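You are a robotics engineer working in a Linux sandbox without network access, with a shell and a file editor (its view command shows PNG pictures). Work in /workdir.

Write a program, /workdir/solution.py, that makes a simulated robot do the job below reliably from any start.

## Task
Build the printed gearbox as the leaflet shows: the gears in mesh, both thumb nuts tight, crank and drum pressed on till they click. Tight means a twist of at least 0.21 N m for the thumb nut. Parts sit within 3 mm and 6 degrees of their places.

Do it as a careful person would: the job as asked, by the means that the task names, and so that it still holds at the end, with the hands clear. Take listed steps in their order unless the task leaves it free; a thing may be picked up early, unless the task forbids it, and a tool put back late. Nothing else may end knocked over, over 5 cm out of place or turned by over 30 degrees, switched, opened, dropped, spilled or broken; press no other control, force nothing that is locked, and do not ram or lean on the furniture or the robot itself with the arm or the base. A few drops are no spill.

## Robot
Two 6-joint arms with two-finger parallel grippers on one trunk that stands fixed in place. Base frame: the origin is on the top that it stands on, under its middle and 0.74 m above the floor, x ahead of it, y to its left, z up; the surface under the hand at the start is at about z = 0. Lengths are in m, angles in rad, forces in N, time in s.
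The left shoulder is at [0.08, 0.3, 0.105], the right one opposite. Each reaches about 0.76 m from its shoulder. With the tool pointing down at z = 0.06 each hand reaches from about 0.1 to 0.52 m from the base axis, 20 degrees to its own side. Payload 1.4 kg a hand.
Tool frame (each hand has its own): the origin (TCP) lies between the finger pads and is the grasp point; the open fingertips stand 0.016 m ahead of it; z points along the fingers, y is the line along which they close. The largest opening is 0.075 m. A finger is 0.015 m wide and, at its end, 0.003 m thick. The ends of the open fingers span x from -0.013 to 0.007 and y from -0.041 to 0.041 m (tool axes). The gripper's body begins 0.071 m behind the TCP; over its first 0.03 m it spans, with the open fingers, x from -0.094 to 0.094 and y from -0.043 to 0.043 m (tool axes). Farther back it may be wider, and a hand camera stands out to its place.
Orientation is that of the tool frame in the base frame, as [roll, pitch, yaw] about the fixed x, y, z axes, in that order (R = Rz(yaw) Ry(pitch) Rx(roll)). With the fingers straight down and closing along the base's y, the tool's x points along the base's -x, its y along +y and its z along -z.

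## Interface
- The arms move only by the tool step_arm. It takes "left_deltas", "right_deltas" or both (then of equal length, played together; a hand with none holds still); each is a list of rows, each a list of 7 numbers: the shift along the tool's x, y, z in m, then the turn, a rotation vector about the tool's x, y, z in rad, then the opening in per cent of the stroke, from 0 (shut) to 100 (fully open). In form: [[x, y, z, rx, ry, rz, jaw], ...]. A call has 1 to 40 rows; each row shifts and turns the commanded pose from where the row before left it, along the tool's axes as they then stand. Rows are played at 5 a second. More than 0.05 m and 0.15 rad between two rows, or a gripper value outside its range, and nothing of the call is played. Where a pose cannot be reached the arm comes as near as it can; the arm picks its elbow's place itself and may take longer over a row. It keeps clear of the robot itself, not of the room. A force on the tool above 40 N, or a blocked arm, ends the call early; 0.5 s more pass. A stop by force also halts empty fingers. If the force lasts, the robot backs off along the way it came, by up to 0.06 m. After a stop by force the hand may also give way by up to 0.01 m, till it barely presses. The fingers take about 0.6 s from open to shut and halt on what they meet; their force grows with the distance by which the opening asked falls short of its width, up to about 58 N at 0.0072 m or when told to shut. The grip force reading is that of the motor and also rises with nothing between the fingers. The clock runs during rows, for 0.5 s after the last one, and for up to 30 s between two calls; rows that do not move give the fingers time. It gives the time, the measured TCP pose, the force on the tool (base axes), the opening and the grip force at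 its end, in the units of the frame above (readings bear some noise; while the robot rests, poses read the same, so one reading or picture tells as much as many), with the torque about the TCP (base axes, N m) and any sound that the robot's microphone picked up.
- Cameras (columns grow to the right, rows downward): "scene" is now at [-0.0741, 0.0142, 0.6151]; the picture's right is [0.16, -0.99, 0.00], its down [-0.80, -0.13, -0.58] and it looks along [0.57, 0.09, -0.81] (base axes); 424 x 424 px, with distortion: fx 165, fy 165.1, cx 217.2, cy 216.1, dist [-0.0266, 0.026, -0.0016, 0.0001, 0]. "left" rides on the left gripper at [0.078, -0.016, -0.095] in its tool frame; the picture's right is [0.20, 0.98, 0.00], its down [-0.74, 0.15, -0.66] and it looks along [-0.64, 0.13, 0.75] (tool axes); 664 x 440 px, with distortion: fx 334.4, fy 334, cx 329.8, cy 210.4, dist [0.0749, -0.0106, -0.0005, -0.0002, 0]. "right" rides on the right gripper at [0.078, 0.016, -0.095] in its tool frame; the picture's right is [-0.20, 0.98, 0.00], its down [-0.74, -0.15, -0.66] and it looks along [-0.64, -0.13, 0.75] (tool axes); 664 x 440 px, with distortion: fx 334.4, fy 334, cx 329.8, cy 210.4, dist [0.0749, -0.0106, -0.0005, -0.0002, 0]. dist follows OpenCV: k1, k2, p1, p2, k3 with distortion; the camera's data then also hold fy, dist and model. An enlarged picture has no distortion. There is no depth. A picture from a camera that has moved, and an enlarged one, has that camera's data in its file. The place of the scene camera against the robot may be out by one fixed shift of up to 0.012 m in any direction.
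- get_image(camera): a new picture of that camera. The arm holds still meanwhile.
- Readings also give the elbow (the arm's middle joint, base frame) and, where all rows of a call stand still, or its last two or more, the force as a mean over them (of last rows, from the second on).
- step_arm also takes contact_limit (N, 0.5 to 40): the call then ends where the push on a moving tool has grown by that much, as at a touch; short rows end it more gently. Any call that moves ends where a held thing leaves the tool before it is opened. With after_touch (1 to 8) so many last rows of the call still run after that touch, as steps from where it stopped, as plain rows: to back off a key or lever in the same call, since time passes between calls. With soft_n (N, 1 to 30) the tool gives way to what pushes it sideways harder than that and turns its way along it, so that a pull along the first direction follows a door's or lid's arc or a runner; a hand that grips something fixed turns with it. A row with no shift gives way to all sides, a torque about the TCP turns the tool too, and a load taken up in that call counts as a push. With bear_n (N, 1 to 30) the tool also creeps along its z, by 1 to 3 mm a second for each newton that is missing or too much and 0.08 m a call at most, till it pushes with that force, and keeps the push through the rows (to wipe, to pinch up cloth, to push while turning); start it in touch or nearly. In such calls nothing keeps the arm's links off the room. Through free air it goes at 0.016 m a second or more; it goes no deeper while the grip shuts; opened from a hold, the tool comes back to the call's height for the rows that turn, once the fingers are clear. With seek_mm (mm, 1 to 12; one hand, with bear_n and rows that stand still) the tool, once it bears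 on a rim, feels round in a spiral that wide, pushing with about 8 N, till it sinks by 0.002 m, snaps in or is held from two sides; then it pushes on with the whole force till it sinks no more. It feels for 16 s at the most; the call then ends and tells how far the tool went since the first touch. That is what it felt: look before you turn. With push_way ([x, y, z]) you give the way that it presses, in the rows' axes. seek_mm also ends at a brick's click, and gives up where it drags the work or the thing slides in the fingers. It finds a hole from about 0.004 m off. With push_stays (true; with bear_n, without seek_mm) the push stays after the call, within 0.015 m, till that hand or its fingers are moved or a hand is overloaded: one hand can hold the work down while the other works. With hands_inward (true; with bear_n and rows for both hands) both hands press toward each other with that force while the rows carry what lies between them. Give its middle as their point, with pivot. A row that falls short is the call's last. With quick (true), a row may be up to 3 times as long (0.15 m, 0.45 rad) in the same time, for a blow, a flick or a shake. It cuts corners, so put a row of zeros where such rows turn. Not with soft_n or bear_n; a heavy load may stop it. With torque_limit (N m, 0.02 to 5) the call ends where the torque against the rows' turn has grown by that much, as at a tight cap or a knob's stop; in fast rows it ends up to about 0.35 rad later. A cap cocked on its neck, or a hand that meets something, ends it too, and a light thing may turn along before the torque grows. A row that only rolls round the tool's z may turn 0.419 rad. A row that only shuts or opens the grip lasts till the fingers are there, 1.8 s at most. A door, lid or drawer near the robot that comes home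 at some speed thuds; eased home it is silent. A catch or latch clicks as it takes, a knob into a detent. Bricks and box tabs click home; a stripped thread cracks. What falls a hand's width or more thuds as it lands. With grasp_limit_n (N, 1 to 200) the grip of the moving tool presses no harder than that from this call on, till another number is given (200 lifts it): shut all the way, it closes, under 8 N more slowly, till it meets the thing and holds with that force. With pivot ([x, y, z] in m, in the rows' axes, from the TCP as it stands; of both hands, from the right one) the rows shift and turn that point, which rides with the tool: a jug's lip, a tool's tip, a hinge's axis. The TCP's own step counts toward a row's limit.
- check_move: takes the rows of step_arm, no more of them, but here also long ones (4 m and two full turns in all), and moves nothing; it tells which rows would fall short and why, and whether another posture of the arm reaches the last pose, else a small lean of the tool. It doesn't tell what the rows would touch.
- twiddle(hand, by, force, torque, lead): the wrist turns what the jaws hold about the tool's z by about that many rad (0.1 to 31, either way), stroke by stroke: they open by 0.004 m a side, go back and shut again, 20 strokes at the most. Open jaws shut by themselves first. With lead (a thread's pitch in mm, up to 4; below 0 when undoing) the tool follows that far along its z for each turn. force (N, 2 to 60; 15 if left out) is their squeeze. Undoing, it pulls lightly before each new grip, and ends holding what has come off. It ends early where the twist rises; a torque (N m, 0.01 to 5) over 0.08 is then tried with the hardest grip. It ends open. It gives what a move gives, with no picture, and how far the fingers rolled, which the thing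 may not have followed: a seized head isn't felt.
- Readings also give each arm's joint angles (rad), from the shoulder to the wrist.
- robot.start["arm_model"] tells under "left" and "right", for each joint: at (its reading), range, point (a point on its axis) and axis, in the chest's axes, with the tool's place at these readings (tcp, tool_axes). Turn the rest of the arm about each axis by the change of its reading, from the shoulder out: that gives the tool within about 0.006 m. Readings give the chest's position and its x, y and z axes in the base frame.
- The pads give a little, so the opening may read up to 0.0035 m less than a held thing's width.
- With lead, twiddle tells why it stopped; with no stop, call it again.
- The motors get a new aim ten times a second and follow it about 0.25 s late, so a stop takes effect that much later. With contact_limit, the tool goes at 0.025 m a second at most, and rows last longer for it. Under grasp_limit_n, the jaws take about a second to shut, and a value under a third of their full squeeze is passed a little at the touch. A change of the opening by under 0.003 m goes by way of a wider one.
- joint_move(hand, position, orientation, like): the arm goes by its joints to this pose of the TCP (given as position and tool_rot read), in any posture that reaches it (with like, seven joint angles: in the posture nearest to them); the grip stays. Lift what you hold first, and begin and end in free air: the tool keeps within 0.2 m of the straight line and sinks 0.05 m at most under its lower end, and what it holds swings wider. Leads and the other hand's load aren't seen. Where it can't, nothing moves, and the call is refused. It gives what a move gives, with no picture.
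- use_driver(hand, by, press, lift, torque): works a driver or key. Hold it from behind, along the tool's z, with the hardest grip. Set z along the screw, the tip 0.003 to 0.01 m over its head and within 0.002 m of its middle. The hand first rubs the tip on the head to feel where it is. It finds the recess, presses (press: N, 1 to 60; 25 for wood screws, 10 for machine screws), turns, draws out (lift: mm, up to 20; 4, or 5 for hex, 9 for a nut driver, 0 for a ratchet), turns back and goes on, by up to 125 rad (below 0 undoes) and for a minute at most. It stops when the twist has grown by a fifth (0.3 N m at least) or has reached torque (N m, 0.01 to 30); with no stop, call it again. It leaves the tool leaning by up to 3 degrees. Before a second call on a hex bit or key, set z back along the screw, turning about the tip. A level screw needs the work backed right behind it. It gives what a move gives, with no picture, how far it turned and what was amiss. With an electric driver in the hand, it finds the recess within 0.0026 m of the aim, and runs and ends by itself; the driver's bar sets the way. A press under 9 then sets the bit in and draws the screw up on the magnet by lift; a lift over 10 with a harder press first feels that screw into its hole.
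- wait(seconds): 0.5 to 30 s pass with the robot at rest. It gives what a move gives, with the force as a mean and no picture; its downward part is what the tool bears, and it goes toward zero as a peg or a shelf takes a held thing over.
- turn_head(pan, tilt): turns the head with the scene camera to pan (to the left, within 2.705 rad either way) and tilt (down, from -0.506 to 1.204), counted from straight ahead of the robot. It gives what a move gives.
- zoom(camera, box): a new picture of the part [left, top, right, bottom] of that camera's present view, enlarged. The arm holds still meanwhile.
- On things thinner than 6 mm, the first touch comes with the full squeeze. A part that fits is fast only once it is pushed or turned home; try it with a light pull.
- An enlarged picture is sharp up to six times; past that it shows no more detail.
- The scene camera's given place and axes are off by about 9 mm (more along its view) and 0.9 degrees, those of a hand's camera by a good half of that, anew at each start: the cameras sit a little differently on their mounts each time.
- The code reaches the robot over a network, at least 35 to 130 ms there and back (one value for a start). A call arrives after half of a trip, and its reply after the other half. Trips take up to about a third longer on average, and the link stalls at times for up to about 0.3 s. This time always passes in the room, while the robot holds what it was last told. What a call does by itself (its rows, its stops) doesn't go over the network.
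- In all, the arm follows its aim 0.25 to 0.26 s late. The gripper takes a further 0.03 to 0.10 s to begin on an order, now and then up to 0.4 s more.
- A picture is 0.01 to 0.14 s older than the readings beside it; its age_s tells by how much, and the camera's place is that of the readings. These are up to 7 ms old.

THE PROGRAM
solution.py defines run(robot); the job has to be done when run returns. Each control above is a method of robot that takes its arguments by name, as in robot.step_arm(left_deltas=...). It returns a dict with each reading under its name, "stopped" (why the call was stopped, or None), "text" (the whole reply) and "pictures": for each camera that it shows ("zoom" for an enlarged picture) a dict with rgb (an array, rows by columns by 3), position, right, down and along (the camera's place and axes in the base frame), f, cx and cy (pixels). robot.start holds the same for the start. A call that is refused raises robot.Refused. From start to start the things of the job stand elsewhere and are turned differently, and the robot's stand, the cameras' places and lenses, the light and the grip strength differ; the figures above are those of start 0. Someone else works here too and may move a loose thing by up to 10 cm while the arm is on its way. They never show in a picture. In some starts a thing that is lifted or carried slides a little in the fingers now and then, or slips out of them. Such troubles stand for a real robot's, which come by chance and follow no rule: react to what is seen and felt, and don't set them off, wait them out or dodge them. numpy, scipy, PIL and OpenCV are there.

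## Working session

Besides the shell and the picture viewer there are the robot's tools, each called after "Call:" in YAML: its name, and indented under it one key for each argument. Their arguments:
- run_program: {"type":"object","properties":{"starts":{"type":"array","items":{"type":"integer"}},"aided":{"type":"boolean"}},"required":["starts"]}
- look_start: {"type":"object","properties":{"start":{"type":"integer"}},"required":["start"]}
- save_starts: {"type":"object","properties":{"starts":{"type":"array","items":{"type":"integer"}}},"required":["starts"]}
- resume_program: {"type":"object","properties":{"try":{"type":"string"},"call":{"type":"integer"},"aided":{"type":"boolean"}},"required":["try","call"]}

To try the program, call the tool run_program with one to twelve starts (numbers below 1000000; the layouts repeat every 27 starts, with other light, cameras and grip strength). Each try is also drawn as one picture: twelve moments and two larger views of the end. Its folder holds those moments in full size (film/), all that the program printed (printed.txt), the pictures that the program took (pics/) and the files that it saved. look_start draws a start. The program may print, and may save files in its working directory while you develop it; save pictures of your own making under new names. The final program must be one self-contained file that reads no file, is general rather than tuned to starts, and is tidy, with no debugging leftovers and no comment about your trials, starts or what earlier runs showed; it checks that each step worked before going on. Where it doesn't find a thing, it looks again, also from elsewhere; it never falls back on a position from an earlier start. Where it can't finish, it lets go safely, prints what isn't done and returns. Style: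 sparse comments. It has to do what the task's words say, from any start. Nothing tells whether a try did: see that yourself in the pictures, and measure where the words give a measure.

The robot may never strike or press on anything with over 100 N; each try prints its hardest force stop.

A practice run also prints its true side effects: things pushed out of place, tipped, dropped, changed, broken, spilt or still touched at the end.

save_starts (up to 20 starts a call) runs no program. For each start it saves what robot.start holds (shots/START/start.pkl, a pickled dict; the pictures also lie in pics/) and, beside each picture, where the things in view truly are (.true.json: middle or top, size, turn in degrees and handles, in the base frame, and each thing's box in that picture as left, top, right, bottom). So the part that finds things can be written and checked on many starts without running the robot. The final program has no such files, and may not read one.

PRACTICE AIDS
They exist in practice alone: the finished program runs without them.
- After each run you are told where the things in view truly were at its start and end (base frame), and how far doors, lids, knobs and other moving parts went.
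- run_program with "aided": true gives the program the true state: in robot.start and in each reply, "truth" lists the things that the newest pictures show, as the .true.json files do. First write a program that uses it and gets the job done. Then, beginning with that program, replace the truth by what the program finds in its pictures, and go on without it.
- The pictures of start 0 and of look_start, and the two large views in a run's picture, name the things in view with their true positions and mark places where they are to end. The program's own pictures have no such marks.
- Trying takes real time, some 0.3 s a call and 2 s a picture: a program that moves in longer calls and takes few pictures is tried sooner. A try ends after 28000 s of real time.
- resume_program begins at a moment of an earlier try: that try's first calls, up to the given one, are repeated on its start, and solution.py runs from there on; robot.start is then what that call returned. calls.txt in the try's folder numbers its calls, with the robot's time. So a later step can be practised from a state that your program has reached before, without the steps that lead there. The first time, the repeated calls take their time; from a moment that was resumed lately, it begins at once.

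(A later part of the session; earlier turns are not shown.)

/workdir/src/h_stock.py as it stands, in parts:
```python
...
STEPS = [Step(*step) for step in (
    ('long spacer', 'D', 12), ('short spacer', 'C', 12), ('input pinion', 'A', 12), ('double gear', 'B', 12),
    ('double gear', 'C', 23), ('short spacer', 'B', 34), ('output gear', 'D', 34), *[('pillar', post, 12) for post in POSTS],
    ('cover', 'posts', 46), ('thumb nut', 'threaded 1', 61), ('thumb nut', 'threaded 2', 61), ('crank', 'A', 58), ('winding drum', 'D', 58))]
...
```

View /workdir/pics/a.png

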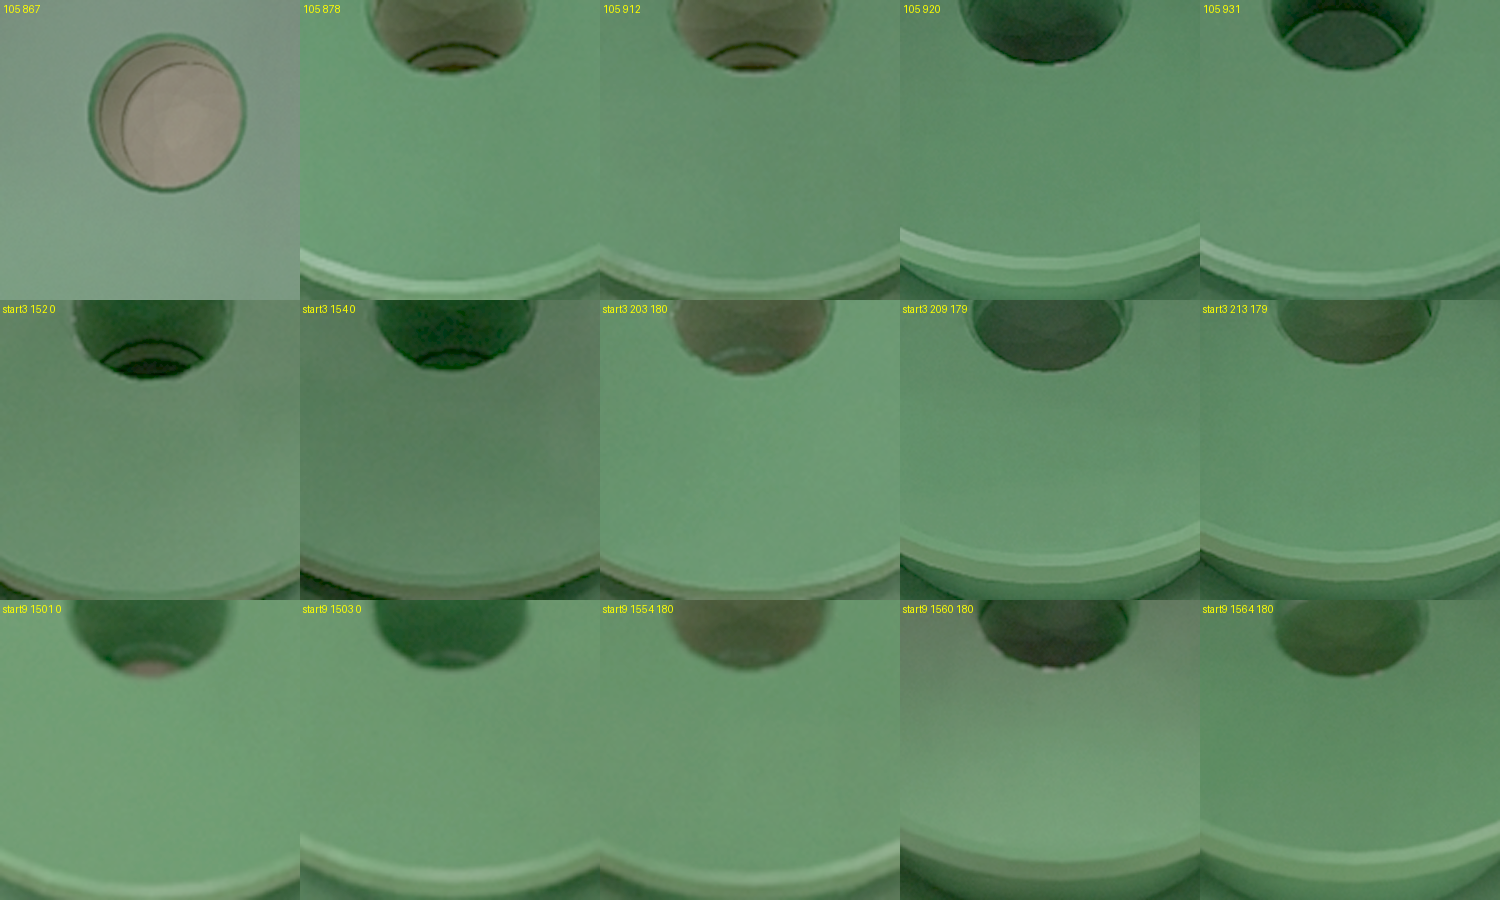

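```bash
cd /workdir; cat src/i_job.py | grep -v "#DEV"; sed -n 1,10p src/h_stock.py
```

```text
WHEELS, PINION_PHASE = ('double gear', 'output gear'), {'input pinion': 0., 'double gear': 9 * DEG}
SNAPPING = ('crank', 'winding drum')
RELAY = 5.
# How a part may be let go over the table: its lean and its height.
RELEASES = [*product((0, 6, 13, 20, 28, 38, 48, 58, 72), [0]), (58, 12), (72, 12), (72, 24), *product((90, 97, 103, 120, 140, 160), [0])]
# after: what it costs to bring the part to its seat in each of the grasps.
Plan = namedtuple('Plan', 'cost arm part hold tilt way after')


def lift_of(step):
    """How far above its seat a part first meets what it goes on."""
    return (68 if step.kind in ('cover', *SNAPPING) else TOPS[step.spot]) - step.height


class Picker(Surveyor):
    """Takes parts from the table."""

    def driver(self):
        return [Part('input pinion', np.eye(4)), *[part for part in self.built if part.kind in PINION_PHASE]][-1]

    def step_of(self, kind):
        return next(step for step in STEPS[len(self.built):] if step.kind == kind)

    def seat_poses(self, step):
        spins = {'cover': np.array([0, np.pi]), 'crank': np.zeros(1)}.get(step.kind, YAWS)
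        if step.kind in WHEELS:
            # A gap of the wheel has to face a tooth of the pinion that drives it.
            spins = (9 + 18 * np.arange(20)) * DEG - (yaw_of(self.driver().T) + PINION_PHASE[self.driver().kind]) / 2
        return self.base @ flat(*SPOTS.get(step.spot, (0, 0)), step.height, spins)

    def pick_costs(self, arm, part, hold, tilt):
        """Ways down to a part, each as the grasp and two poses above it, and their costs."""
        G, righting = rescue_grasps(part, hold, tilt) if part.needs_rescue else (part.T @ grasps(part.kind, tilt), 0)
        top = np.ptp(apply(part.T, SHAPES[part.kind].vertices)[:, 2]) - (1.5 if part.needs_rescue else hold.height)
        ways = np.stack([G @ flat(0, 0, -back) for back in (0, top / 2 + 4, top + 22)], 1)
        costs = self.costs(arm, ways, self.obstacles(arm, part), part.opening(hold))
        if part.needs_rescue:
            balls, body = hand_balls(hold.width + 3, arm.mount), [block(flat(x, 0), 0, 0, r, z, 0) for x, r, z in COLUMNS[part.kind]]
            costs[clearance(body, apply(inv(part.T) @ ways[:, :2], balls[:, :3]), balls[:, 3]).min(1) < -1] = np.inf
            lean = np.maximum(np.maximum(righting / DEG - 50, (-62 if part.kind in WHEELS else -38) - righting / DEG), 0)
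            costs += np.abs(righting) * 2 + lean / 10 + 8 * np.searchsorted(FALLS[part.kind][:2], lean) + part.holds(tilt).index(hold)
        return ways, costs

    def place_costs(self, arm, grasp, step):
        seats, lift = self.seat_poses(step), lift_of(step) + 11
        ways = np.stack([shifted(seats @ grasp, UP * up) for up in (3.5, lift / 2, lift)], 1)
        cost = self.costs(arm, ways, self.obstacles(arm), HOLDS[step.kind].width + 8)
        cost += 2 * (1 - self.view_of_base(arm, ways[:, 2])) ** 2
        tilt = lean_of(-grasp)
        return seats, ways, cost + np.exp((tilt / DEG - 26) / 4) + 2 * RELAY * (tilt > STEEP and step.kind in STEEP_HOLDS)

    def onward(self, arm, step, tilt):
        """What it costs to bring a part to its seat in each grasp, at worst by way of the table."""
        tried = grasps(step.kind, tilt)[:None if step.kind == 'crank' and abs(tilt) < STEEP else 1]
        return np.minimum([self.place_costs(arm, grasp, step)[2].min() for grasp in tried], RELAY) + 5 * tilt ** 2

    def plan(self, parts, step, onward):
        """The easiest pick of one of the parts; onward keeps what has been worked out."""
        best = Plan(np.inf, *[None] * 6)
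        for tilt, arm, part in product(TILTS, self.arms, parts):
            if not part.needs_rescue and 5 * tilt ** 2 < best.cost and (arm, tilt) not in onward:
                onward[arm, tilt] = self.onward(arm, step, tilt)
            after = RELAY if part.needs_rescue else onward.get((arm, tilt), np.inf)
            for hold in part.holds(tilt) * int(np.min(after) < best.cost):
                ways, costs = self.pick_costs(arm, part, hold, tilt)
                costs += after
                if costs.min() < best.cost:
                    best = Plan(costs.min(), arm, part, hold, tilt, ways[costs.argmin()], after)
        return best

    def clearing(self, parts, step, cost):
        """The pick of another loose part, if taking it away makes one of these much easier to get."""
        apart = lambda other: min(clearance(blocks_of(other.kind, other.T), part.middle[None] * (1, 1, 0), 0) for part in parts)
        loose, near = self.loose, sorted((other for other in self.loose if other not in parts and apart(other) < 70), key=apart)
        self.loose = [other for other in loose if other not in near]
        gain = cost - self.plan(parts, step, {}).cost if near else 0
        self.loose = loose
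        plans = (self.plan([other], self.step_of(other.kind), {}) for other in near if gain > 10)
        return next((plan for plan in plans if plan.cost < 16), None)

    def fetch(self, step):
        """Picks up a fallen part of this kind, else the one that is easiest to bring to its seat, or first what
        lies in its way. Gives the arm that holds it."""
        for astray in (True, False):
            parts = [part for part in self.loose if part.kind == step.kind and part.astray == astray]
            plan = self.plan(parts, step, {})
            if parts and plan.cost > 20:
                plan = self.clearing(parts, step, min(plan.cost, 99)) or plan
            if plan.arm:
                with self.trying(plan.arm, plan.way[0]):
                    self.pick(*plan)
                return plan.arm
        for part in [part for part in self.loose if part.kind == step.kind]:
            self.mislay(part, self.loose)
        self.stale = True
        raise Trouble(f'no {step.kind} is in reach')

    def pick(self, cost, arm, part, hold, tilt, way, after):
        kind, blocks, hover = part.kind, self.obstacles(arm, part), arm.chain.solve(way[-1])
        arm.opening = opening = part.opening(hold)
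        above = self.rise(arm, hover, blocks)[-1]
        if self.leeway(arm, hover, blocks, opening) < 25 and self.in_view(arm, arm.chain.forward(above), part.middle[None]):
            self.travel(arm, above, way[::-2])
            if self.sight_part(arm, part) > 25:
                raise NoWay(f'the {kind} has been moved')
        self.travel(arm, way[-1], way[:1])
        for look in range(5):
            moved = self.sight_part(arm, part)
            if moved > 25:
                raise NoWay(f'the {kind} has been moved')
            ways, costs = self.pick_costs(arm, part, hold, tilt)
            costs += after + 4 * np.linalg.norm(ways[:, 0, :3, :3] - arm.T[:3, :3], axis=(1, 2)) ** 2
            grasp, near, hover = ways[costs.argmin()]
            if costs.min() > 1.4 * cost + 8:
                raise NoWay(f'the {kind} cannot be taken this way')
            if look and moved < 2.5:
                break
            arm.line(hover @ flat(0, 0, 10), speed=15)
        arm.line(near, grasp, speed=10)
        arm.settle(grasp, PAD)
        arm.grip(0)
        if not hold.width - 5 < arm.gap < hold.width + 3:
            arm.grip(opening)
            arm.line(hover, speed=15)
            raise Trouble(f'the fingers missed the {kind}')
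        self.loose.remove(part)
        H = inv(arm.T) @ part.T
        H = shifted(H, (0, -apply(H, (hold.x, 0, hold.height))[1], 0))
        arm.held = Part(kind, right_way_up(kind, H, -UP), astray=part.astray)
        arm.line(shifted(arm.T, UP * 4), shifted(arm.T, UP * 30) if part.astray else hover, speed=15)

    def sight_held(self, arm):
        """Finds how the part lies in the fingers; tells whether it was seen."""
        part = arm.held
        view = arm.look(middle_of(part.kind, arm.T @ part.T), SHAPES[part.kind].radius + 12)
        T = arm.T @ part.T
        if part.kind == 'cover':
            fit = fit_plate(view, SHAPES['cover'], T, (2, 3, 1, 3, 1.5, 2))
        else:
            slides = np.array([(0, 0, 0), (0, 0, 4), (0, 0, -4), (0, 0, 8), (0, 0, -8), (4, 0, 0), (-4, 0, 0)]) @ arm.T[:3, :3].T
            fit = locate(view, part.kind, T, (2, 2, 8, 2, 2, 2), 3, slides)
        if fit.share > .4:
            part.T = inv(arm.T) @ fit.T
        return fit.share > .4

    def rests(self, arm, step):
        """Ways to leave the held part on the table, the best first: cost, how it will lie, and the tool's poses there and above."""
        kind, grasp, blocks = arm.held.kind, inv(arm.held.T), self.obstacles(arm)
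        cells, width = self.room.cells(35), min(SHAPES[kind].radius, 42)
        places = flat(0, 0, 0, YAWS[::2]) + pose(cells[:, None]) - np.eye(4)
        spine = apply(places, box(np.linspace(-1, 1, 5) * (SHAPES[kind].radius - width), [0], [4]))
        room, aside = (clearance(things, spine, width) for things in (blocks, BODY + self.room.walls))
        ease = np.min([((np.linalg.norm(cells[:, :2] - other.chain.foot, axis=1) - 290) / 90) ** 2 + self.onward(other, step, 0).min() for other in self.arms], 0)
        free = (room > 10) & (self.room.space(spine).min(-1) > width + 10)
        ease = np.where(free, ease[:, None] + 4 * np.exp(-np.abs(room) / 20) + 20 * np.exp(-np.abs(aside) / 25), np.inf)
        best = np.argsort(ease.min(1))[:60]
        places, ease = places[best], ease[best]
        options, askew = [], lean_of(-grasp) / DEG
        pivot = unit(grasp[:3, 1] * (1, 1, 0)) * np.copysign(1, np.cross(UP, grasp[:3, 2]) @ grasp[:3, 1])
        for lean, height in RELEASES:
            fall = np.searchsorted(FALLS[kind][:2], lean)
            risk = lean / 6 + 12 * fall + height / 5
            if (not lean or askew > max(lean, 37)) and not (height and fall) and (len(options) < 8 or risk < options[7][0]):
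                released, lying = (resting(kind, rot(pivot * angle * DEG)) for angle in (lean, FALLS[kind][1 + fall] * bool(fall)))
                ways = np.stack([shifted(places @ released @ grasp, UP * lift) for lift in (height, 35)], 2)
                costs = self.costs(arm, ways.reshape(-1, 2, 4, 4), blocks, arm.gap + 10).reshape(ways.shape[:2]) + ease + risk
                options += [(cost.min(), Part(kind, place[cost.argmin()] @ lying, astray=bool(fall)), way[cost.argmin()])
                            for cost, place, way in zip(costs, places, ways) if cost.min() < np.inf]
                options.sort(key=lambda option: option[0])
        return options[:12]

    def set_down(self, arm):
        """Puts the held part, as nearly upright as may be, on a free patch of the table from where it can be brought to its seat."""
        kind, onward = arm.held.kind, {}
        step = self.step_of(kind)
        options = self.rests(arm, step)
        if not options:
            raise Trouble(f'there is no room for the {kind}')
        _, part, way = min(options, key=lambda option: option[0] + min(self.plan([option[1]], step, onward).cost, 40))
        planned = way[0] @ arm.held.T
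        with self.trying(arm, way[0]):
            self.travel(arm, way[1], way[:1])
            self.sight_held(arm)
            T = way[0] @ arm.held.T
            T = pose(T[:3, 3], rot(np.clip(np.cross(T[:3, 2], planned[:3, 2]), -.15, .15)) @ T[:3, :3])
            goal = shifted(T, UP * (underside(kind, planned) - underside(kind, T))) @ inv(arm.held.T)
            arm.line(shifted(goal, UP * 8), speed=10)
            arm.line(shifted(goal, UP * -3), speed=6, free=False)
        self.loose.append(part)
        if lean_of(planned) > 25 * DEG:
            self.mislay(part, self.loose)
        arm.grip(arm.gap + 20)
        arm.line(shifted(arm.T, UP * 3) @ flat(0, 0, -35), speed=15, free=False)

    def holder(self):
        return next((arm for arm in self.arms if arm.held), None)


# The leaflet's order: the part, its pin or post, and the height of its seat (for a nut, where its thread takes).
Step = namedtuple('Step', 'kind spot height')
STEPS = [Step(*step) for step in (
    ('long spacer', 'D', 12), ('short spacer', 'C', 12), ('input pinion', 'A', 12), ('double gear', 'B', 12),
    ('double gear', 'C', 23), ('short spacer', 'B', 34), ('output gear', 'D', 34), *[('pillar', post, 12) for post in POSTS],
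    ('cover', 'posts', 46), ('thumb nut', 'threaded 1', 61), ('thumb nut', 'threaded 2', 61), ('crank', 'A', 58), ('winding drum', 'D', 58))]
TILES = [(300, 130), (60, 130), (540, 130), (300, -190), (300, 450), (60, -190), (60, 450), (540, -190), (540, 450)]
```

```bash
cd /workdir; grep -n "TUBES\|right_way_up\|SNAPPING\|RELEASES\|FALLS" src/*.py | cut -c1-210; sed -n 60,86p src/c_parts.py; grep -n "class Part" -A42 src/*.py | cut -d- -f3- | cut -c1-200
```

```text
src/e_find.py:9:TUBES = ('pillar', 'long spacer', 'short spacer', 'winding drum')
src/e_find.py:21:def right_way_up(kind, T, up):
src/e_find.py:23:    return T @ pose(2 * SHAPES[kind].middle, rot((0, np.pi, 0))) if kind in TUBES and T[:3, 2] @ up < 0 else T
src/e_find.py:166:    return Rotation.from_euler('ZYZ', [(yaw, lean, spin) for lean in range(0, 91 if kind in TUBES else 181, step) for spin in spins
src/g_motion.py:17:FALLS = {'pillar': (13, 180, 90), 'long spacer': (20, 180, 90), 'short spacer': (40, 180, 90), 'winding drum': (50, 180, 90),
src/g_motion.py:69:    side = np.where((R[:, :, 2] @ axis > 0) & (part.kind in TUBES), -1, 1)
src/h_stock.py:195:            self.recover(kind, right_way_up(kind, T, UP))
src/i_job.py:4:SNAPPING = ('crank', 'winding drum')
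src/i_job.py:7:RELEASES = [*product((0, 6, 13, 20, 28, 38, 48, 58, 72), [0]), (58, 12), (72, 12), (72, 24), *product((90, 97, 103, 120, 140, 160), [0])]
src/i_job.py:14:    return (68 if step.kind in ('cover', *SNAPPING) else TOPS[step.spot]) - step.height
src/i_job.py:43:            costs += np.abs(righting) * 2 + lean / 10 + 8 * np.searchsorted(FALLS[part.kind][:2], lean) + part.holds(tilt).index(hold)
src/i_job.py:134:        arm.held = Part(kind, right_way_up(kind, H, -UP), astray=part.astray)
src/i_job.py:167:        for lean, height in RELEASES:
src/i_job.py:168:            fall = np.searchsorted(FALLS[kind][:2], lean)
src/i_job.py:171:                released, lying = (resting(kind, rot(pivot * angle * DEG)) for angle in (lean, FALLS[kind][1 + fall] * bool(fall)))
src/j_build.py:97:            if height > limit and k and kind not in ('cover', *SNAPPING):
src/j_build.py:100:            if height > limit and not (k and kind in SNAPPING):
src/j_build.py:102:        if kind in SNAPPING:
src/j_build.py:107:        return None if height <= limit or kind in SNAPPING and arm.clicked else height
                          [circle(4.3, 0)]),
    'output gear': solid('green', wheel(0) + [rod(8, 9, 22.2, 0, .6), rod(4.8, 20, 34, 0, 1.3)], [circle(4.3, 0)]),
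    'double gear': solid('blue', wheel(0) + [rod(9.45, 9, 22, 0, .4)] + pinion(11.2, 9 * DEG), [circle(4.3, 22), circle(4.3, 0)]),
}
PLAIN = {kind: Shape([(v, None, creases) for v, _, creases in shape.solids], shape.outlines) for kind, shape in SHAPES.items()}


def fingers(gap):
    tip = np.vstack([box((-2.9, 7), (.45, 2.2), [16]), box((-33.2, 7.7), (.75, 9.65), [-25])])
    root = np.vstack([box((-14.5, 7.2), (.75, .9), [2]), box((-58.3, 8.3), (2.65, 24.1), (-55.2, -75))])
    return [(v + (0, gap / 2, 0)) * (1, side, 1) for v in (tip, root) for side in (1, -1)]


PALM = box((-95, 12), (-56, 56), (-68, -90))


def hand_balls(gap, eye):
    """Balls (x, y, z, radius) over the fingers and around the gripper's body and its camera."""
    balls = []
    for z, back, thick, r in ((16, -5, 2.5, 0), (11, -9, 3.5, 0), (5, -14, 4.5, 0), (-2, -20, 6, 0), (-10, -27, 7.5, .5),
                              (-19, -36, 10, 1), (-29, -46, 13.5, 2), (-41, -60, 19, 4), (-55, -76, 24, 6)):
        xs = np.linspace(back, 7.5, min(int((7.5 - back) / 7) + 2, 7))
        balls += [(x, side * (gap / 2 + y), z, r) for x in xs for y in (.5, thick) for side in (1, -1)]
    balls += [(x, y, -78, 20) for x in (-84, -56, -28, 0) for y in (-42, -14, 14, 42)]
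    balls += [(-44, 0, -108, 38), (-44, 0, -140, 38), (50, eye[1, 3], -100, 15), (25, eye[1, 3], -100, 15)]
    balls += [(*apply(eye, (0, 0, -11.5)), 18), *[(*corner, 6) for corner in apply(eye, box((-12, 12), (-12, 12), (-23, 0)))]]
    return np.array(balls)
src/g_motion.py:27:class Part:
    """astray: it does not stand upright on the table."""

    def __init__(self, kind, T, spot=None, astray=False):
        self.kind, self.T, self.spot, self.astray = kind, T, spot, astray

    @property
    def middle(self):
        return middle_of(self.kind, self.T)

    @property
    def needs_rescue(self):
        return self.astray and self.kind in RESCUE_HOLDS

    def holds(self, tilt):
        return RESCUE_HOLDS[self.kind] if self.needs_rescue else [hold_of(self.kind, tilt)]

    def opening(self, hold):
        return hold.width + (10 if self.astray else 18)


def hold_of(kind, tilt):
    return (STEEP_HOLDS if abs(tilt) > STEEP else HOLDS).get(kind, HOLDS[kind])


def grasps(kind, tilt):
    """Poses of the tool in the part's frame."""
    hold = hold_of(kind, tilt)
    R = tool_down(np.array(hold.yaws)[:, None] * DEG, tilt)
    return pose((hold.x, 0, hold.height + overhang(tilt)) - R @ PAD, R)


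def overhang(tilt):
    """How far the fingertips reach below the middle of the pads."""
    return 7 * np.cos(tilt) + 6 * abs(np.sin(tilt))


def rescue_grasps(part, hold, tilt):
    """Poses of the tool that close square to the axis of a fallen part, and the tool's tilt that would stand it upright in each."""
    shape, axis, R = SHAPES[part.kind], part.T[:3, 2], tool_down(YAWS[:, None], tilt)
    R = R[np.abs(R[:, :, 1] @ axis) < .3]
    R = rot(unit(np.cross(axis, R[:, :, 1])) * np.arcsin(R[:, :, 1] @ axis)[:, None]) @ R
    side = np.where((R[:, :, 2] @ axis > 0) & (part.kind in TUBES), -1, 1)
```

```bash
cd /workdir; sed -n 1,26p src/g_motion.py; sed -n 69,78p src/g_motion.py; sed -n 62,306p src/h_stock.py | grep -v "#DEV"
```

```text
# How a part is gripped: its width there, the height of the fingertips above its bottom, the offset along its x, and the yaws.
Hold = namedtuple('Hold', 'width height x yaws', defaults=(0., np.arange(0, 360, 12)))
HOLDS = {'long spacer': Hold(16, 8), 'short spacer': Hold(16, 2), 'pillar': Hold(16, 17), 'input pinion': Hold(16, 26),
         'output gear': Hold(16, 12.5), 'double gear': Hold(28.3, 12.5, 0, np.arange(9, 360, 36)), 'thumb nut': Hold(28, 4.5),
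         'winding drum': Hold(40, 1.5), 'crank': Hold(22, 2, 0, [0, 150, 165, 180, 195, 210]), 'cover': Hold(56, 1.5, 0, [0, 180])}
# Holds of a steeply tilted hand, which serve only to bring a part out of a tight place.
STEEP_HOLDS = {'crank': Hold(14, 19, 27.7), 'winding drum': Hold(40, 10), 'double gear': Hold(28.3, 12.5, 0, np.arange(9, 360, 12))}
STEEP = 28 * DEG
# Holds on a part that has fallen; their height is that of the middle of the pads.
RESCUE_HOLDS = {'pillar': [Hold(16, 25), Hold(16, 17)], 'long spacer': [Hold(16, 14)], 'short spacer': [Hold(16, 9.5)],
                'winding drum': [Hold(40, 11)], 'thumb nut': [Hold(28, 11)], 'input pinion': [Hold(16, 37), Hold(16, 22)],
                'output gear': [Hold(54, 9), Hold(16, 21)], 'double gear': [Hold(54, 9), Hold(54, 2), Hold(28.3, 21)],
                'crank': [Hold(14, 24, 27.7), Hold(22, 10)]}
# For a part that is let go: up to which lean it falls upright, up to which on its side, and the leans of its other rests.
FALLS = {'pillar': (13, 180, 90), 'long spacer': (20, 180, 90), 'short spacer': (40, 180, 90), 'winding drum': (50, 180, 90),
         'input pinion': (22, 180, 101), 'crank': (28, 180, 90), 'thumb nut': (58, 103, 90, 180),
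         'output gear': (72, 92, 90, 135), 'double gear': (72, 92, 90, 180), 'cover': (10, 10, 0, 0)}
YAWS = np.arange(0, 360, 12) * DEG
TILTS = np.array([0, 8, -10, 16, -20, 24, -32, 32, 37, -38, 42, -44, 48, 55]) * DEG
PAD = np.array([1., 0., 9.])
SALUTE, TUCK = np.array([[0, -35, 85, 62, 90, 0], [0, -15, 100, 80, 90, 0]]) * DEG
HIGH = 74.


    side = np.where((R[:, :, 2] @ axis > 0) & (part.kind in TUBES), -1, 1)
    points = apply(part.T, (hold.x, 0, shape.middle[2])) + np.outer(side * (hold.height - shape.middle[2]), axis)
    floor = underside(part.kind, part.T) + 1.5 + overhang(tilt) + np.abs(R[:, 2, 1]) * (hold.width / 2 + 9)
    points[:, 2] = np.maximum(points[:, 2], floor)
    return pose(points - R @ PAD, R), np.arctan2(-side * (R[:, :, 0] @ axis), -side * (R[:, :, 2] @ axis))


class Mover:
    """Knows where things are, and moves one arm at a time among them."""

        self.room = Room(views)
        self.take_stock(views[1:])
        self.search()
        self.room.discount(np.array([part.middle for part in self.loose]).reshape(-1, 3))
        self.stale = False

    def survey(self):
        """Looks the whole table over afresh."""
        for arm in self.arms:
            self.travel(arm, SALUTE)
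        views = self.scan()
        if self.calibration.cover[-1, -1] > 25:
            self.spot_base(views)
        before = self.loose
        self.loose = [part for part in before if not any(view.usable(view.pixel(part.middle)) for view in views)]
        self.accident = self.base[:3, 3] if self.accident is None else self.accident
        self.take_stock(views[1:], before)
        self.stale = False
        self.search()

    def missing(self):
        kinds = [step.kind for step in STEPS]
        for part in self.built + self.loose + [arm.held for arm in self.arms if arm.held]:
            kinds.remove(part.kind)
        return kinds

    def beside_base(self, points):
        on_base = (np.abs(apply(inv(self.base), points)[:, :2]) < (125, 45)).all(1)
        on_feet = (np.abs(np.abs(points[:, :2]) - (60, 300)) < (30, 90)).all(1)
        return self.room.allowed(points) & ~on_base & ~on_feet

    def take_stock(self, views, before=()):
        """Notes the upright parts in the views. After an accident, whatever is new is inspected from near by."""
        known, leads = [(2, part.kind, part.T) for part in self.loose], []
        sights = [sight for view in views for sight in find_parts(view, sorted(set(self.missing())), self.beside_base)]
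        for quality, kind, T in distinct(known + sights)[len(known):]:
            part = Part(kind, T)
            same = [old for old in before if old.kind == kind and np.hypot(*(old.middle - part.middle)[:2]) < 12]
            if kind in self.missing() and (same or self.accident is None):
                self.loose.append(same[0] if same else part)
            else:
                leads.append((-quality, kind, part.middle))
        if self.accident is not None:
            plate = apply(self.base, box(np.arange(-112, 113, 28), (-28, 0, 28), [12]))
            for kind, view in product(sorted(set(self.missing()) - {'cover'}), views):
                leads += [(unlike, kind, point) for unlike, point in self.strays(view, kind, view.ground(view.size / 2, 15), plate)]
            leads.append((0, 'cover', self.accident))
            odds = lambda lead: lead[0] + np.linalg.norm(lead[2] - self.accident) / 200 + self.fruitless(*lead[1:])
            tried = []
            for _, kind, point in sorted(leads, key=odds):
                fresh = all(np.linalg.norm(point - other) > 22 for other in tried + [part.middle for part in self.loose if part.kind == kind])
                if kind in self.missing() and fresh and len(tried) < 4 and self.fruitless(kind, point) < 3:
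                    tried.append(point)
                    with suppress(Trouble):
                        self.barren.append((kind, point))
                        self.inspect_cover(point) if kind == 'cover' else self.inspect(kind, point)

    def fruitless(self, kind, point):
        return sum(other == kind and np.linalg.norm(point - place) < 22 for other, place in self.barren)

    def sifted(self, view, kind, without=None):
        """The view without the robot and the known things that have this part's colour."""
        view, colour, scale = view.fork(), COLOUR[kind], view.scale(view.ground(view.size / 2))
        for other, T in self.things(without):
            if COLOUR[other] == colour:
                view.hide(SHAPES[other].hulls, T, (2.5 if T[2, 3] > 6 else 6) * view.scale(T[:3, 3]))
        view.hide([corners for corners, hue in LABELS if hue == colour], self.base, 1.5 * scale)
        if colour in ('white', 'black'):
            view.hide(SHAPES['base'].hulls[1:], self.base, 1.5 * scale)
            view.hide(BODY_HULLS, np.eye(4), 14 * scale)
            for arm in self.arms:
                view.hide_balls(*arm.links())
        return view

    def strays(self, view, kind, point, likely):
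        """Spots that nothing known accounts for, as far away as point: how unlike this part each is, and its place."""
        view, found = self.sifted(view, kind), []
        if COLOUR[kind] == 'white':
            # Before anything pale only its edges tell; they are looked for at the likely points.
            found = outlines(view, kind, likely)
            plates = np.zeros_like(view.blind)
            for other, T in [('base', self.base)] + self.things():
                view.paint(plates, SHAPES[other].hulls, T, int(COLOUR[other] == 'grey'))
            view.blind |= cv2.dilate(plates, np.ones((int(4 * view.scale(point)) | 1,) * 2))
        found += patches(view, kind, point)
        return [(unlike, X) for unlike, X in found if unlike < 1.7 and self.room.allowed(X[None])[0] and clearance(BODY, X[None], 0) > -10]

    def vantage(self, arm, point, distances, rays):
        """The cost and the pose of a steep, clear view of a point, from another side than along rays."""
        R = np.concatenate([tool_down(YAWS[:, None], tilt) for tilt in (-.5, -.25, 0, .25, .5)] * len(distances))
        distance, ray = np.repeat(distances, len(R) // len(distances)), R @ arm.eye[:3, :3] @ unit(np.array([0, -.25, 1]))
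        poses, blocks = pose(point - ray * distance[:, None] - R @ arm.eye[:3, 3], R), self.obstacles(arm)
        cost = self.costs(arm, shifted(poses, UP * np.array([0, -18])[:, None, None]).swapaxes(0, 1), blocks, 75)
        cost += distance / 150 + 3 * (1 + ray[:, 2])
        cost += 2. * (clearance(blocks, point - ray[:, None] * np.arange(25, 80, 10)[:, None], 6) < 0)
        cost += sum(5 * np.exp(-(np.linalg.norm(ray - other, axis=1) / .45) ** 2) for other in rays)
        return cost.min(), arm, poses[cost.argmin()]

    def go_and_see(self, arms, *sight):
        """Takes one of the arms to a vantage where it has not been yet; gives that arm."""
        cost, arm, T = min((self.vantage(arm, *sight) for arm in arms), key=lambda choice: choice[0])
        if cost == np.inf:
            raise NoWay('the place is out of sight')
        self.shunned.append((arm, T))
        arm.opening = 75
        self.travel(arm, T)
        return arm

    def inspect(self, kind, point):
        """Looks from two sides at what lies near a point, and takes it into stock if it is such a part."""
        views, rays, arms = [], [], self.arms
        weight, pull = .02 * np.eye(3), .02 * point
        for _ in range(2):
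            arms = [arm := self.go_and_see(arms, point, (165, 210, 270), rays)]
            view = arm.look(point, SHAPES[kind].radius + 45)
            found = self.strays(view, kind, point, point + box((-26, 0, 26), (-26, 0, 26), [-min(point[2], 14)]))
            if not found:
                raise Trouble(f'there is no {kind}')
            rays.append(unit(min(found, key=lambda patch: patch[0] + np.linalg.norm(patch[1] - point) / 20)[1] - view.camera[:3, 3]))
            across = np.eye(3) - np.outer(rays[-1], rays[-1])
            weight, pull = weight + across, pull + across @ view.camera[:3, 3]
            point = np.linalg.solve(weight, pull)
            views.append(self.sifted(arm.look(point, SHAPES[kind].radius + 20), kind))
        quality, T = any_pose(views, kind, point)
        middle, things = middle_of(kind, T), [b for thing in [('base', self.base)] + self.things() for b in blocks_of(*thing)]
        rests = -10 < underside(kind, T) < 10 or -5 < clearance(things, middle[None], 0) < SHAPES[kind].radius + 5
        new = all(np.linalg.norm(middle - part.middle) > 15 for part in self.loose)
        if rests and new and quality > (.5 if COLOUR[kind] == 'white' else .35):
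            self.recover(kind, right_way_up(kind, T, UP))

    def inspect_cover(self, point):
        view = self.go_and_see(self.arms, point, (290, 330), []).look()
        beside = view.fork()
        beside.hide(SHAPES['base'].hulls, self.base, 6)
        fit = find_cover(view, beside, point, self.base)
        if fit.share > .5 and fit.support > .2:
            self.recover('cover', fit.T)

    def recover(self, kind, T):
        astray = lean_of(T) > (2 if kind == 'cover' else 7) * DEG or T[2, 3] > 6
        self.loose.append(Part(kind, T if astray else upright(T), astray=astray))
        self.barren.pop()

    def search(self):
        """Looks with the hands' cameras for what is missing, first where the scene camera does not see."""
        cells = self.room.cells(20)
        need = np.where(self.room.seen[self.room.cell(cells)], 1., 8.)
        if self.accident is not None:
            need *= 1 + 20 * np.exp(-np.linalg.norm(cells - self.accident, axis=1) / 80)
        for _ in range(10 if self.accident is None else 6):
            if not self.missing():
                return
            choices = []
            for arm in self.arms:
                poses = np.array([pose((*arm.chain.foot, 115) + rot(UP * bearing) @ (radius, 0, 0), tool_down(bearing + yaw, tilt))
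                                  for bearing in np.arange(-135, 181, 22.5) * DEG for radius in (130, 200, 280, 350) for yaw in (-1.5, 0, 1.5) for tilt in (0, .3)])
                poses = poses[self.costs(arm, poses[:, None], self.obstacles(arm), None) < 1.5]
                choices += [(covered @ need, arm, T, covered) for T, covered in zip(poses, self.in_view(arm, poses, cells))]
            _, arm, T, covered = max(choices, key=lambda choice: choice[0])
            need[covered] *= .1
            with suppress(Trouble):
                self.travel(arm, T)
                view = arm.look()
                view.hide_balls(*arm.links())
                self.take_stock([view])

    def overlook(self, arm, height, along, roll):
        """Takes the hand to where its camera has the base before it; gives the base's pose as seen from there."""
        offsets = box(np.arange(-240, 241, 40), np.arange(-275, 276, 55), [0])
        places = apply(self.base, offsets[np.argsort(np.linalg.norm(offsets, axis=1))] + (along, 0, height))
        poses = pose(places[:, None], np.concatenate([tool_down(YAWS[:, None], tilt) for tilt in (0, .25, .5)])).reshape(-1, 4, 4)
        poses = poses[arm.margin(arm.chain.solve(poses)) > .12][:1200]
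        if not len(poses):
            raise NoWay('the base is out of reach')
        q = arm.chain.solve(poses)
        cost = np.exp((min(height - 100, 50) - self.leeway(arm, q, self.obstacles(arm))) / 10) * .3 - 2 * self.view_of_base(arm, poses)
        cost += (q[:, 5] - roll) ** 2 + 1.5 * (1 + poses[:, 2, 2]) + np.linalg.norm(poses[:, :3, 3] - apply(self.base, (along, 0, height)), axis=1) / 150
        cost += 4. * ~self.in_view(arm, poses, apply(self.base, [(along, 0, 40)]))[:, 0]
        T = poses[(cost + self.aversion(arm, poses)).argmin()]
        with self.trying(arm, T):
            self.travel(arm, T)
            view = arm.look()
            if height > 150:
                arm.find_fingers(view)
            return self.sight_base(arm, view)

    def sight_base(self, arm, view):
        """The base's pose as this view shows it."""
        on_top = [(apply(part.T, v), *rest) for part in self.built for v, *rest in shade(part.kind)]
        shape = Shape(SHAPES['base'].solids + on_top, BASE_LINES)
        for part in self.loose:
            view.hide([v for v, *_ in shade(part.kind)], part.T, 4)
        if arm.held:
            view.hide(SHAPES[arm.held.kind].hulls, arm.T @ arm.held.T, 4)
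        self.calibration.loosen_base(.05, .15)
        for _ in range(2):
            sigma = 1.5 * arm.doubt(self.base, True) + (.3, .3, .3, 1, 1, 1)
            fit = fit_plate(view, shape, self.base, sigma)
            if fit.share > .45 and fit.support > .25 and fit.count > 50:
                return arm.learn(view, fit)
            self.calibration.loosen_base(3, 10)
        self.stale = True
        raise Trouble('the base is not where it was')

    def sight_part(self, arm, part):
        """Finds a loose part from close by; tells how far from its known place it was."""
        kind, before = part.kind, part.T
        for guess in [before] + [None] * (not part.astray):
            if guess is None:
                others = [(2, other.kind, other.T) for other in self.loose if other is not part]
                sights = distinct(others + find_parts(arm.look(), [kind], self.beside_base))[len(others):]
                if not sights:
                    break
                guess = sights[0][2]
            view = arm.look(middle_of(kind, guess), SHAPES[kind].radius + 28)
            view = self.sifted(view, kind, part) if part.astray and kind != 'cover' else view
            score, fit = find_again(view, kind, guess, *((3.5, 5) if part.astray else (1.2, 2.5)))
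            if fit.share < .6:
                # An arm that is stretched out may be far from the height that it reads.
                rival = find_again(view, kind, guess, 3.5, 11)
                score, fit = rival if rival[1].share > fit.share + .12 else (score, fit)
            if score > .35 and fit.share > (.4 if score > .7 or part.astray else .55) and (part.astray or lean_of(fit.T) < 10 * DEG):
                place = (before if np.linalg.norm((fit.T - before)[:3, 3]) < 25 else fit.T)[:3, 3]
                part.T = fit.T if part.astray else upright(arm.learn(view, fit, place))
                return np.linalg.norm(part.middle - middle_of(kind, before))
        self.mislay(part, self.loose)
        raise Trouble(f'the {kind} is not where it was')

    def mislay(self, part, parts):
        parts.remove(part)
        self.stale, self.accident = True, part.middle if parts is self.loose else apply(self.base, part.middle)
```

```bash
cd /workdir
cat runs/03[3-9]_*/log.txt runs/04*/log.txt | grep -o "heard: .*" | sort | uniq -c; grep -n "def persist" -A32 src/g_motion.py | grep -v "#DEV"; grep -n "class Dropped" -B12 -A8 src/d_arm.py; cp -r src dev/src_041
```

```text
     85 heard: snap
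     24 heard: thud
      1 heard: thud / hardest press of base, trunk or arm so far: 45 N
129:    def persist(self, attempt, *arguments, patience=80):
130-        """Repeats an attempt till it gives something other than False."""
131-        reason = 'it cannot be brought there'
132-        while patience > 0:
133-            try:
134-                if attempt(*arguments) is not False:
135-                    return
136-                patience -= 8
137-            except (Trouble, self.robot.Refused, ValueError, cv2.error) as trouble:
138-                reason, patience = trouble, patience - (1 if isinstance(trouble, NoWay) else 6)
139-                if not isinstance(trouble, NoWay):
140-                    print(f'Setback: {trouble}.')
142-        raise Trouble(reason)
143-
144-    @contextmanager
145-    def trying(self, arm, T):
146-        try:
147-            yield
148-        except Trouble:
149-            self.shunned.append((arm, T))
150-            raise
151-
152-    @staticmethod
153-    def in_view(arm, poses, points):
154-        """Which points the hand's camera has before it, clear of the fingers, from each pose."""
155-        cameras = poses @ arm.eye
156-        X = (points - cameras[..., None, :3, 3]) @ cameras[..., :3, :3]
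157-        return (np.abs(X[..., 0]) < .9 * X[..., 2]) & (X[..., 1] > -.58 * X[..., 2]) & (X[..., 1] < .25 * X[..., 2]) & (X[..., 2] < 420)
158-
159-    def view_of_base(self, arm, poses):
160-        return self.in_view(arm, poses, apply(self.base, box(np.linspace(-125, 125, 7), (-45, 0, 45), [12]))).mean(-1)
161-
1-
2-
3-class Trouble(Exception):
4-    """A step that has to be tried afresh."""
5-
6-
7-class Stopped(Trouble):
8-    """A move that ended before its goal."""
9-
10-
11:class Dropped(Stopped):
12-    """A move during which the part left the fingers."""
13-
14-    def __init__(self, kind, place):
15-        super().__init__(f'the {kind} slipped out of the fingers')
16-        self.place = place
17-
18-
19-class NoWay(Trouble):
```

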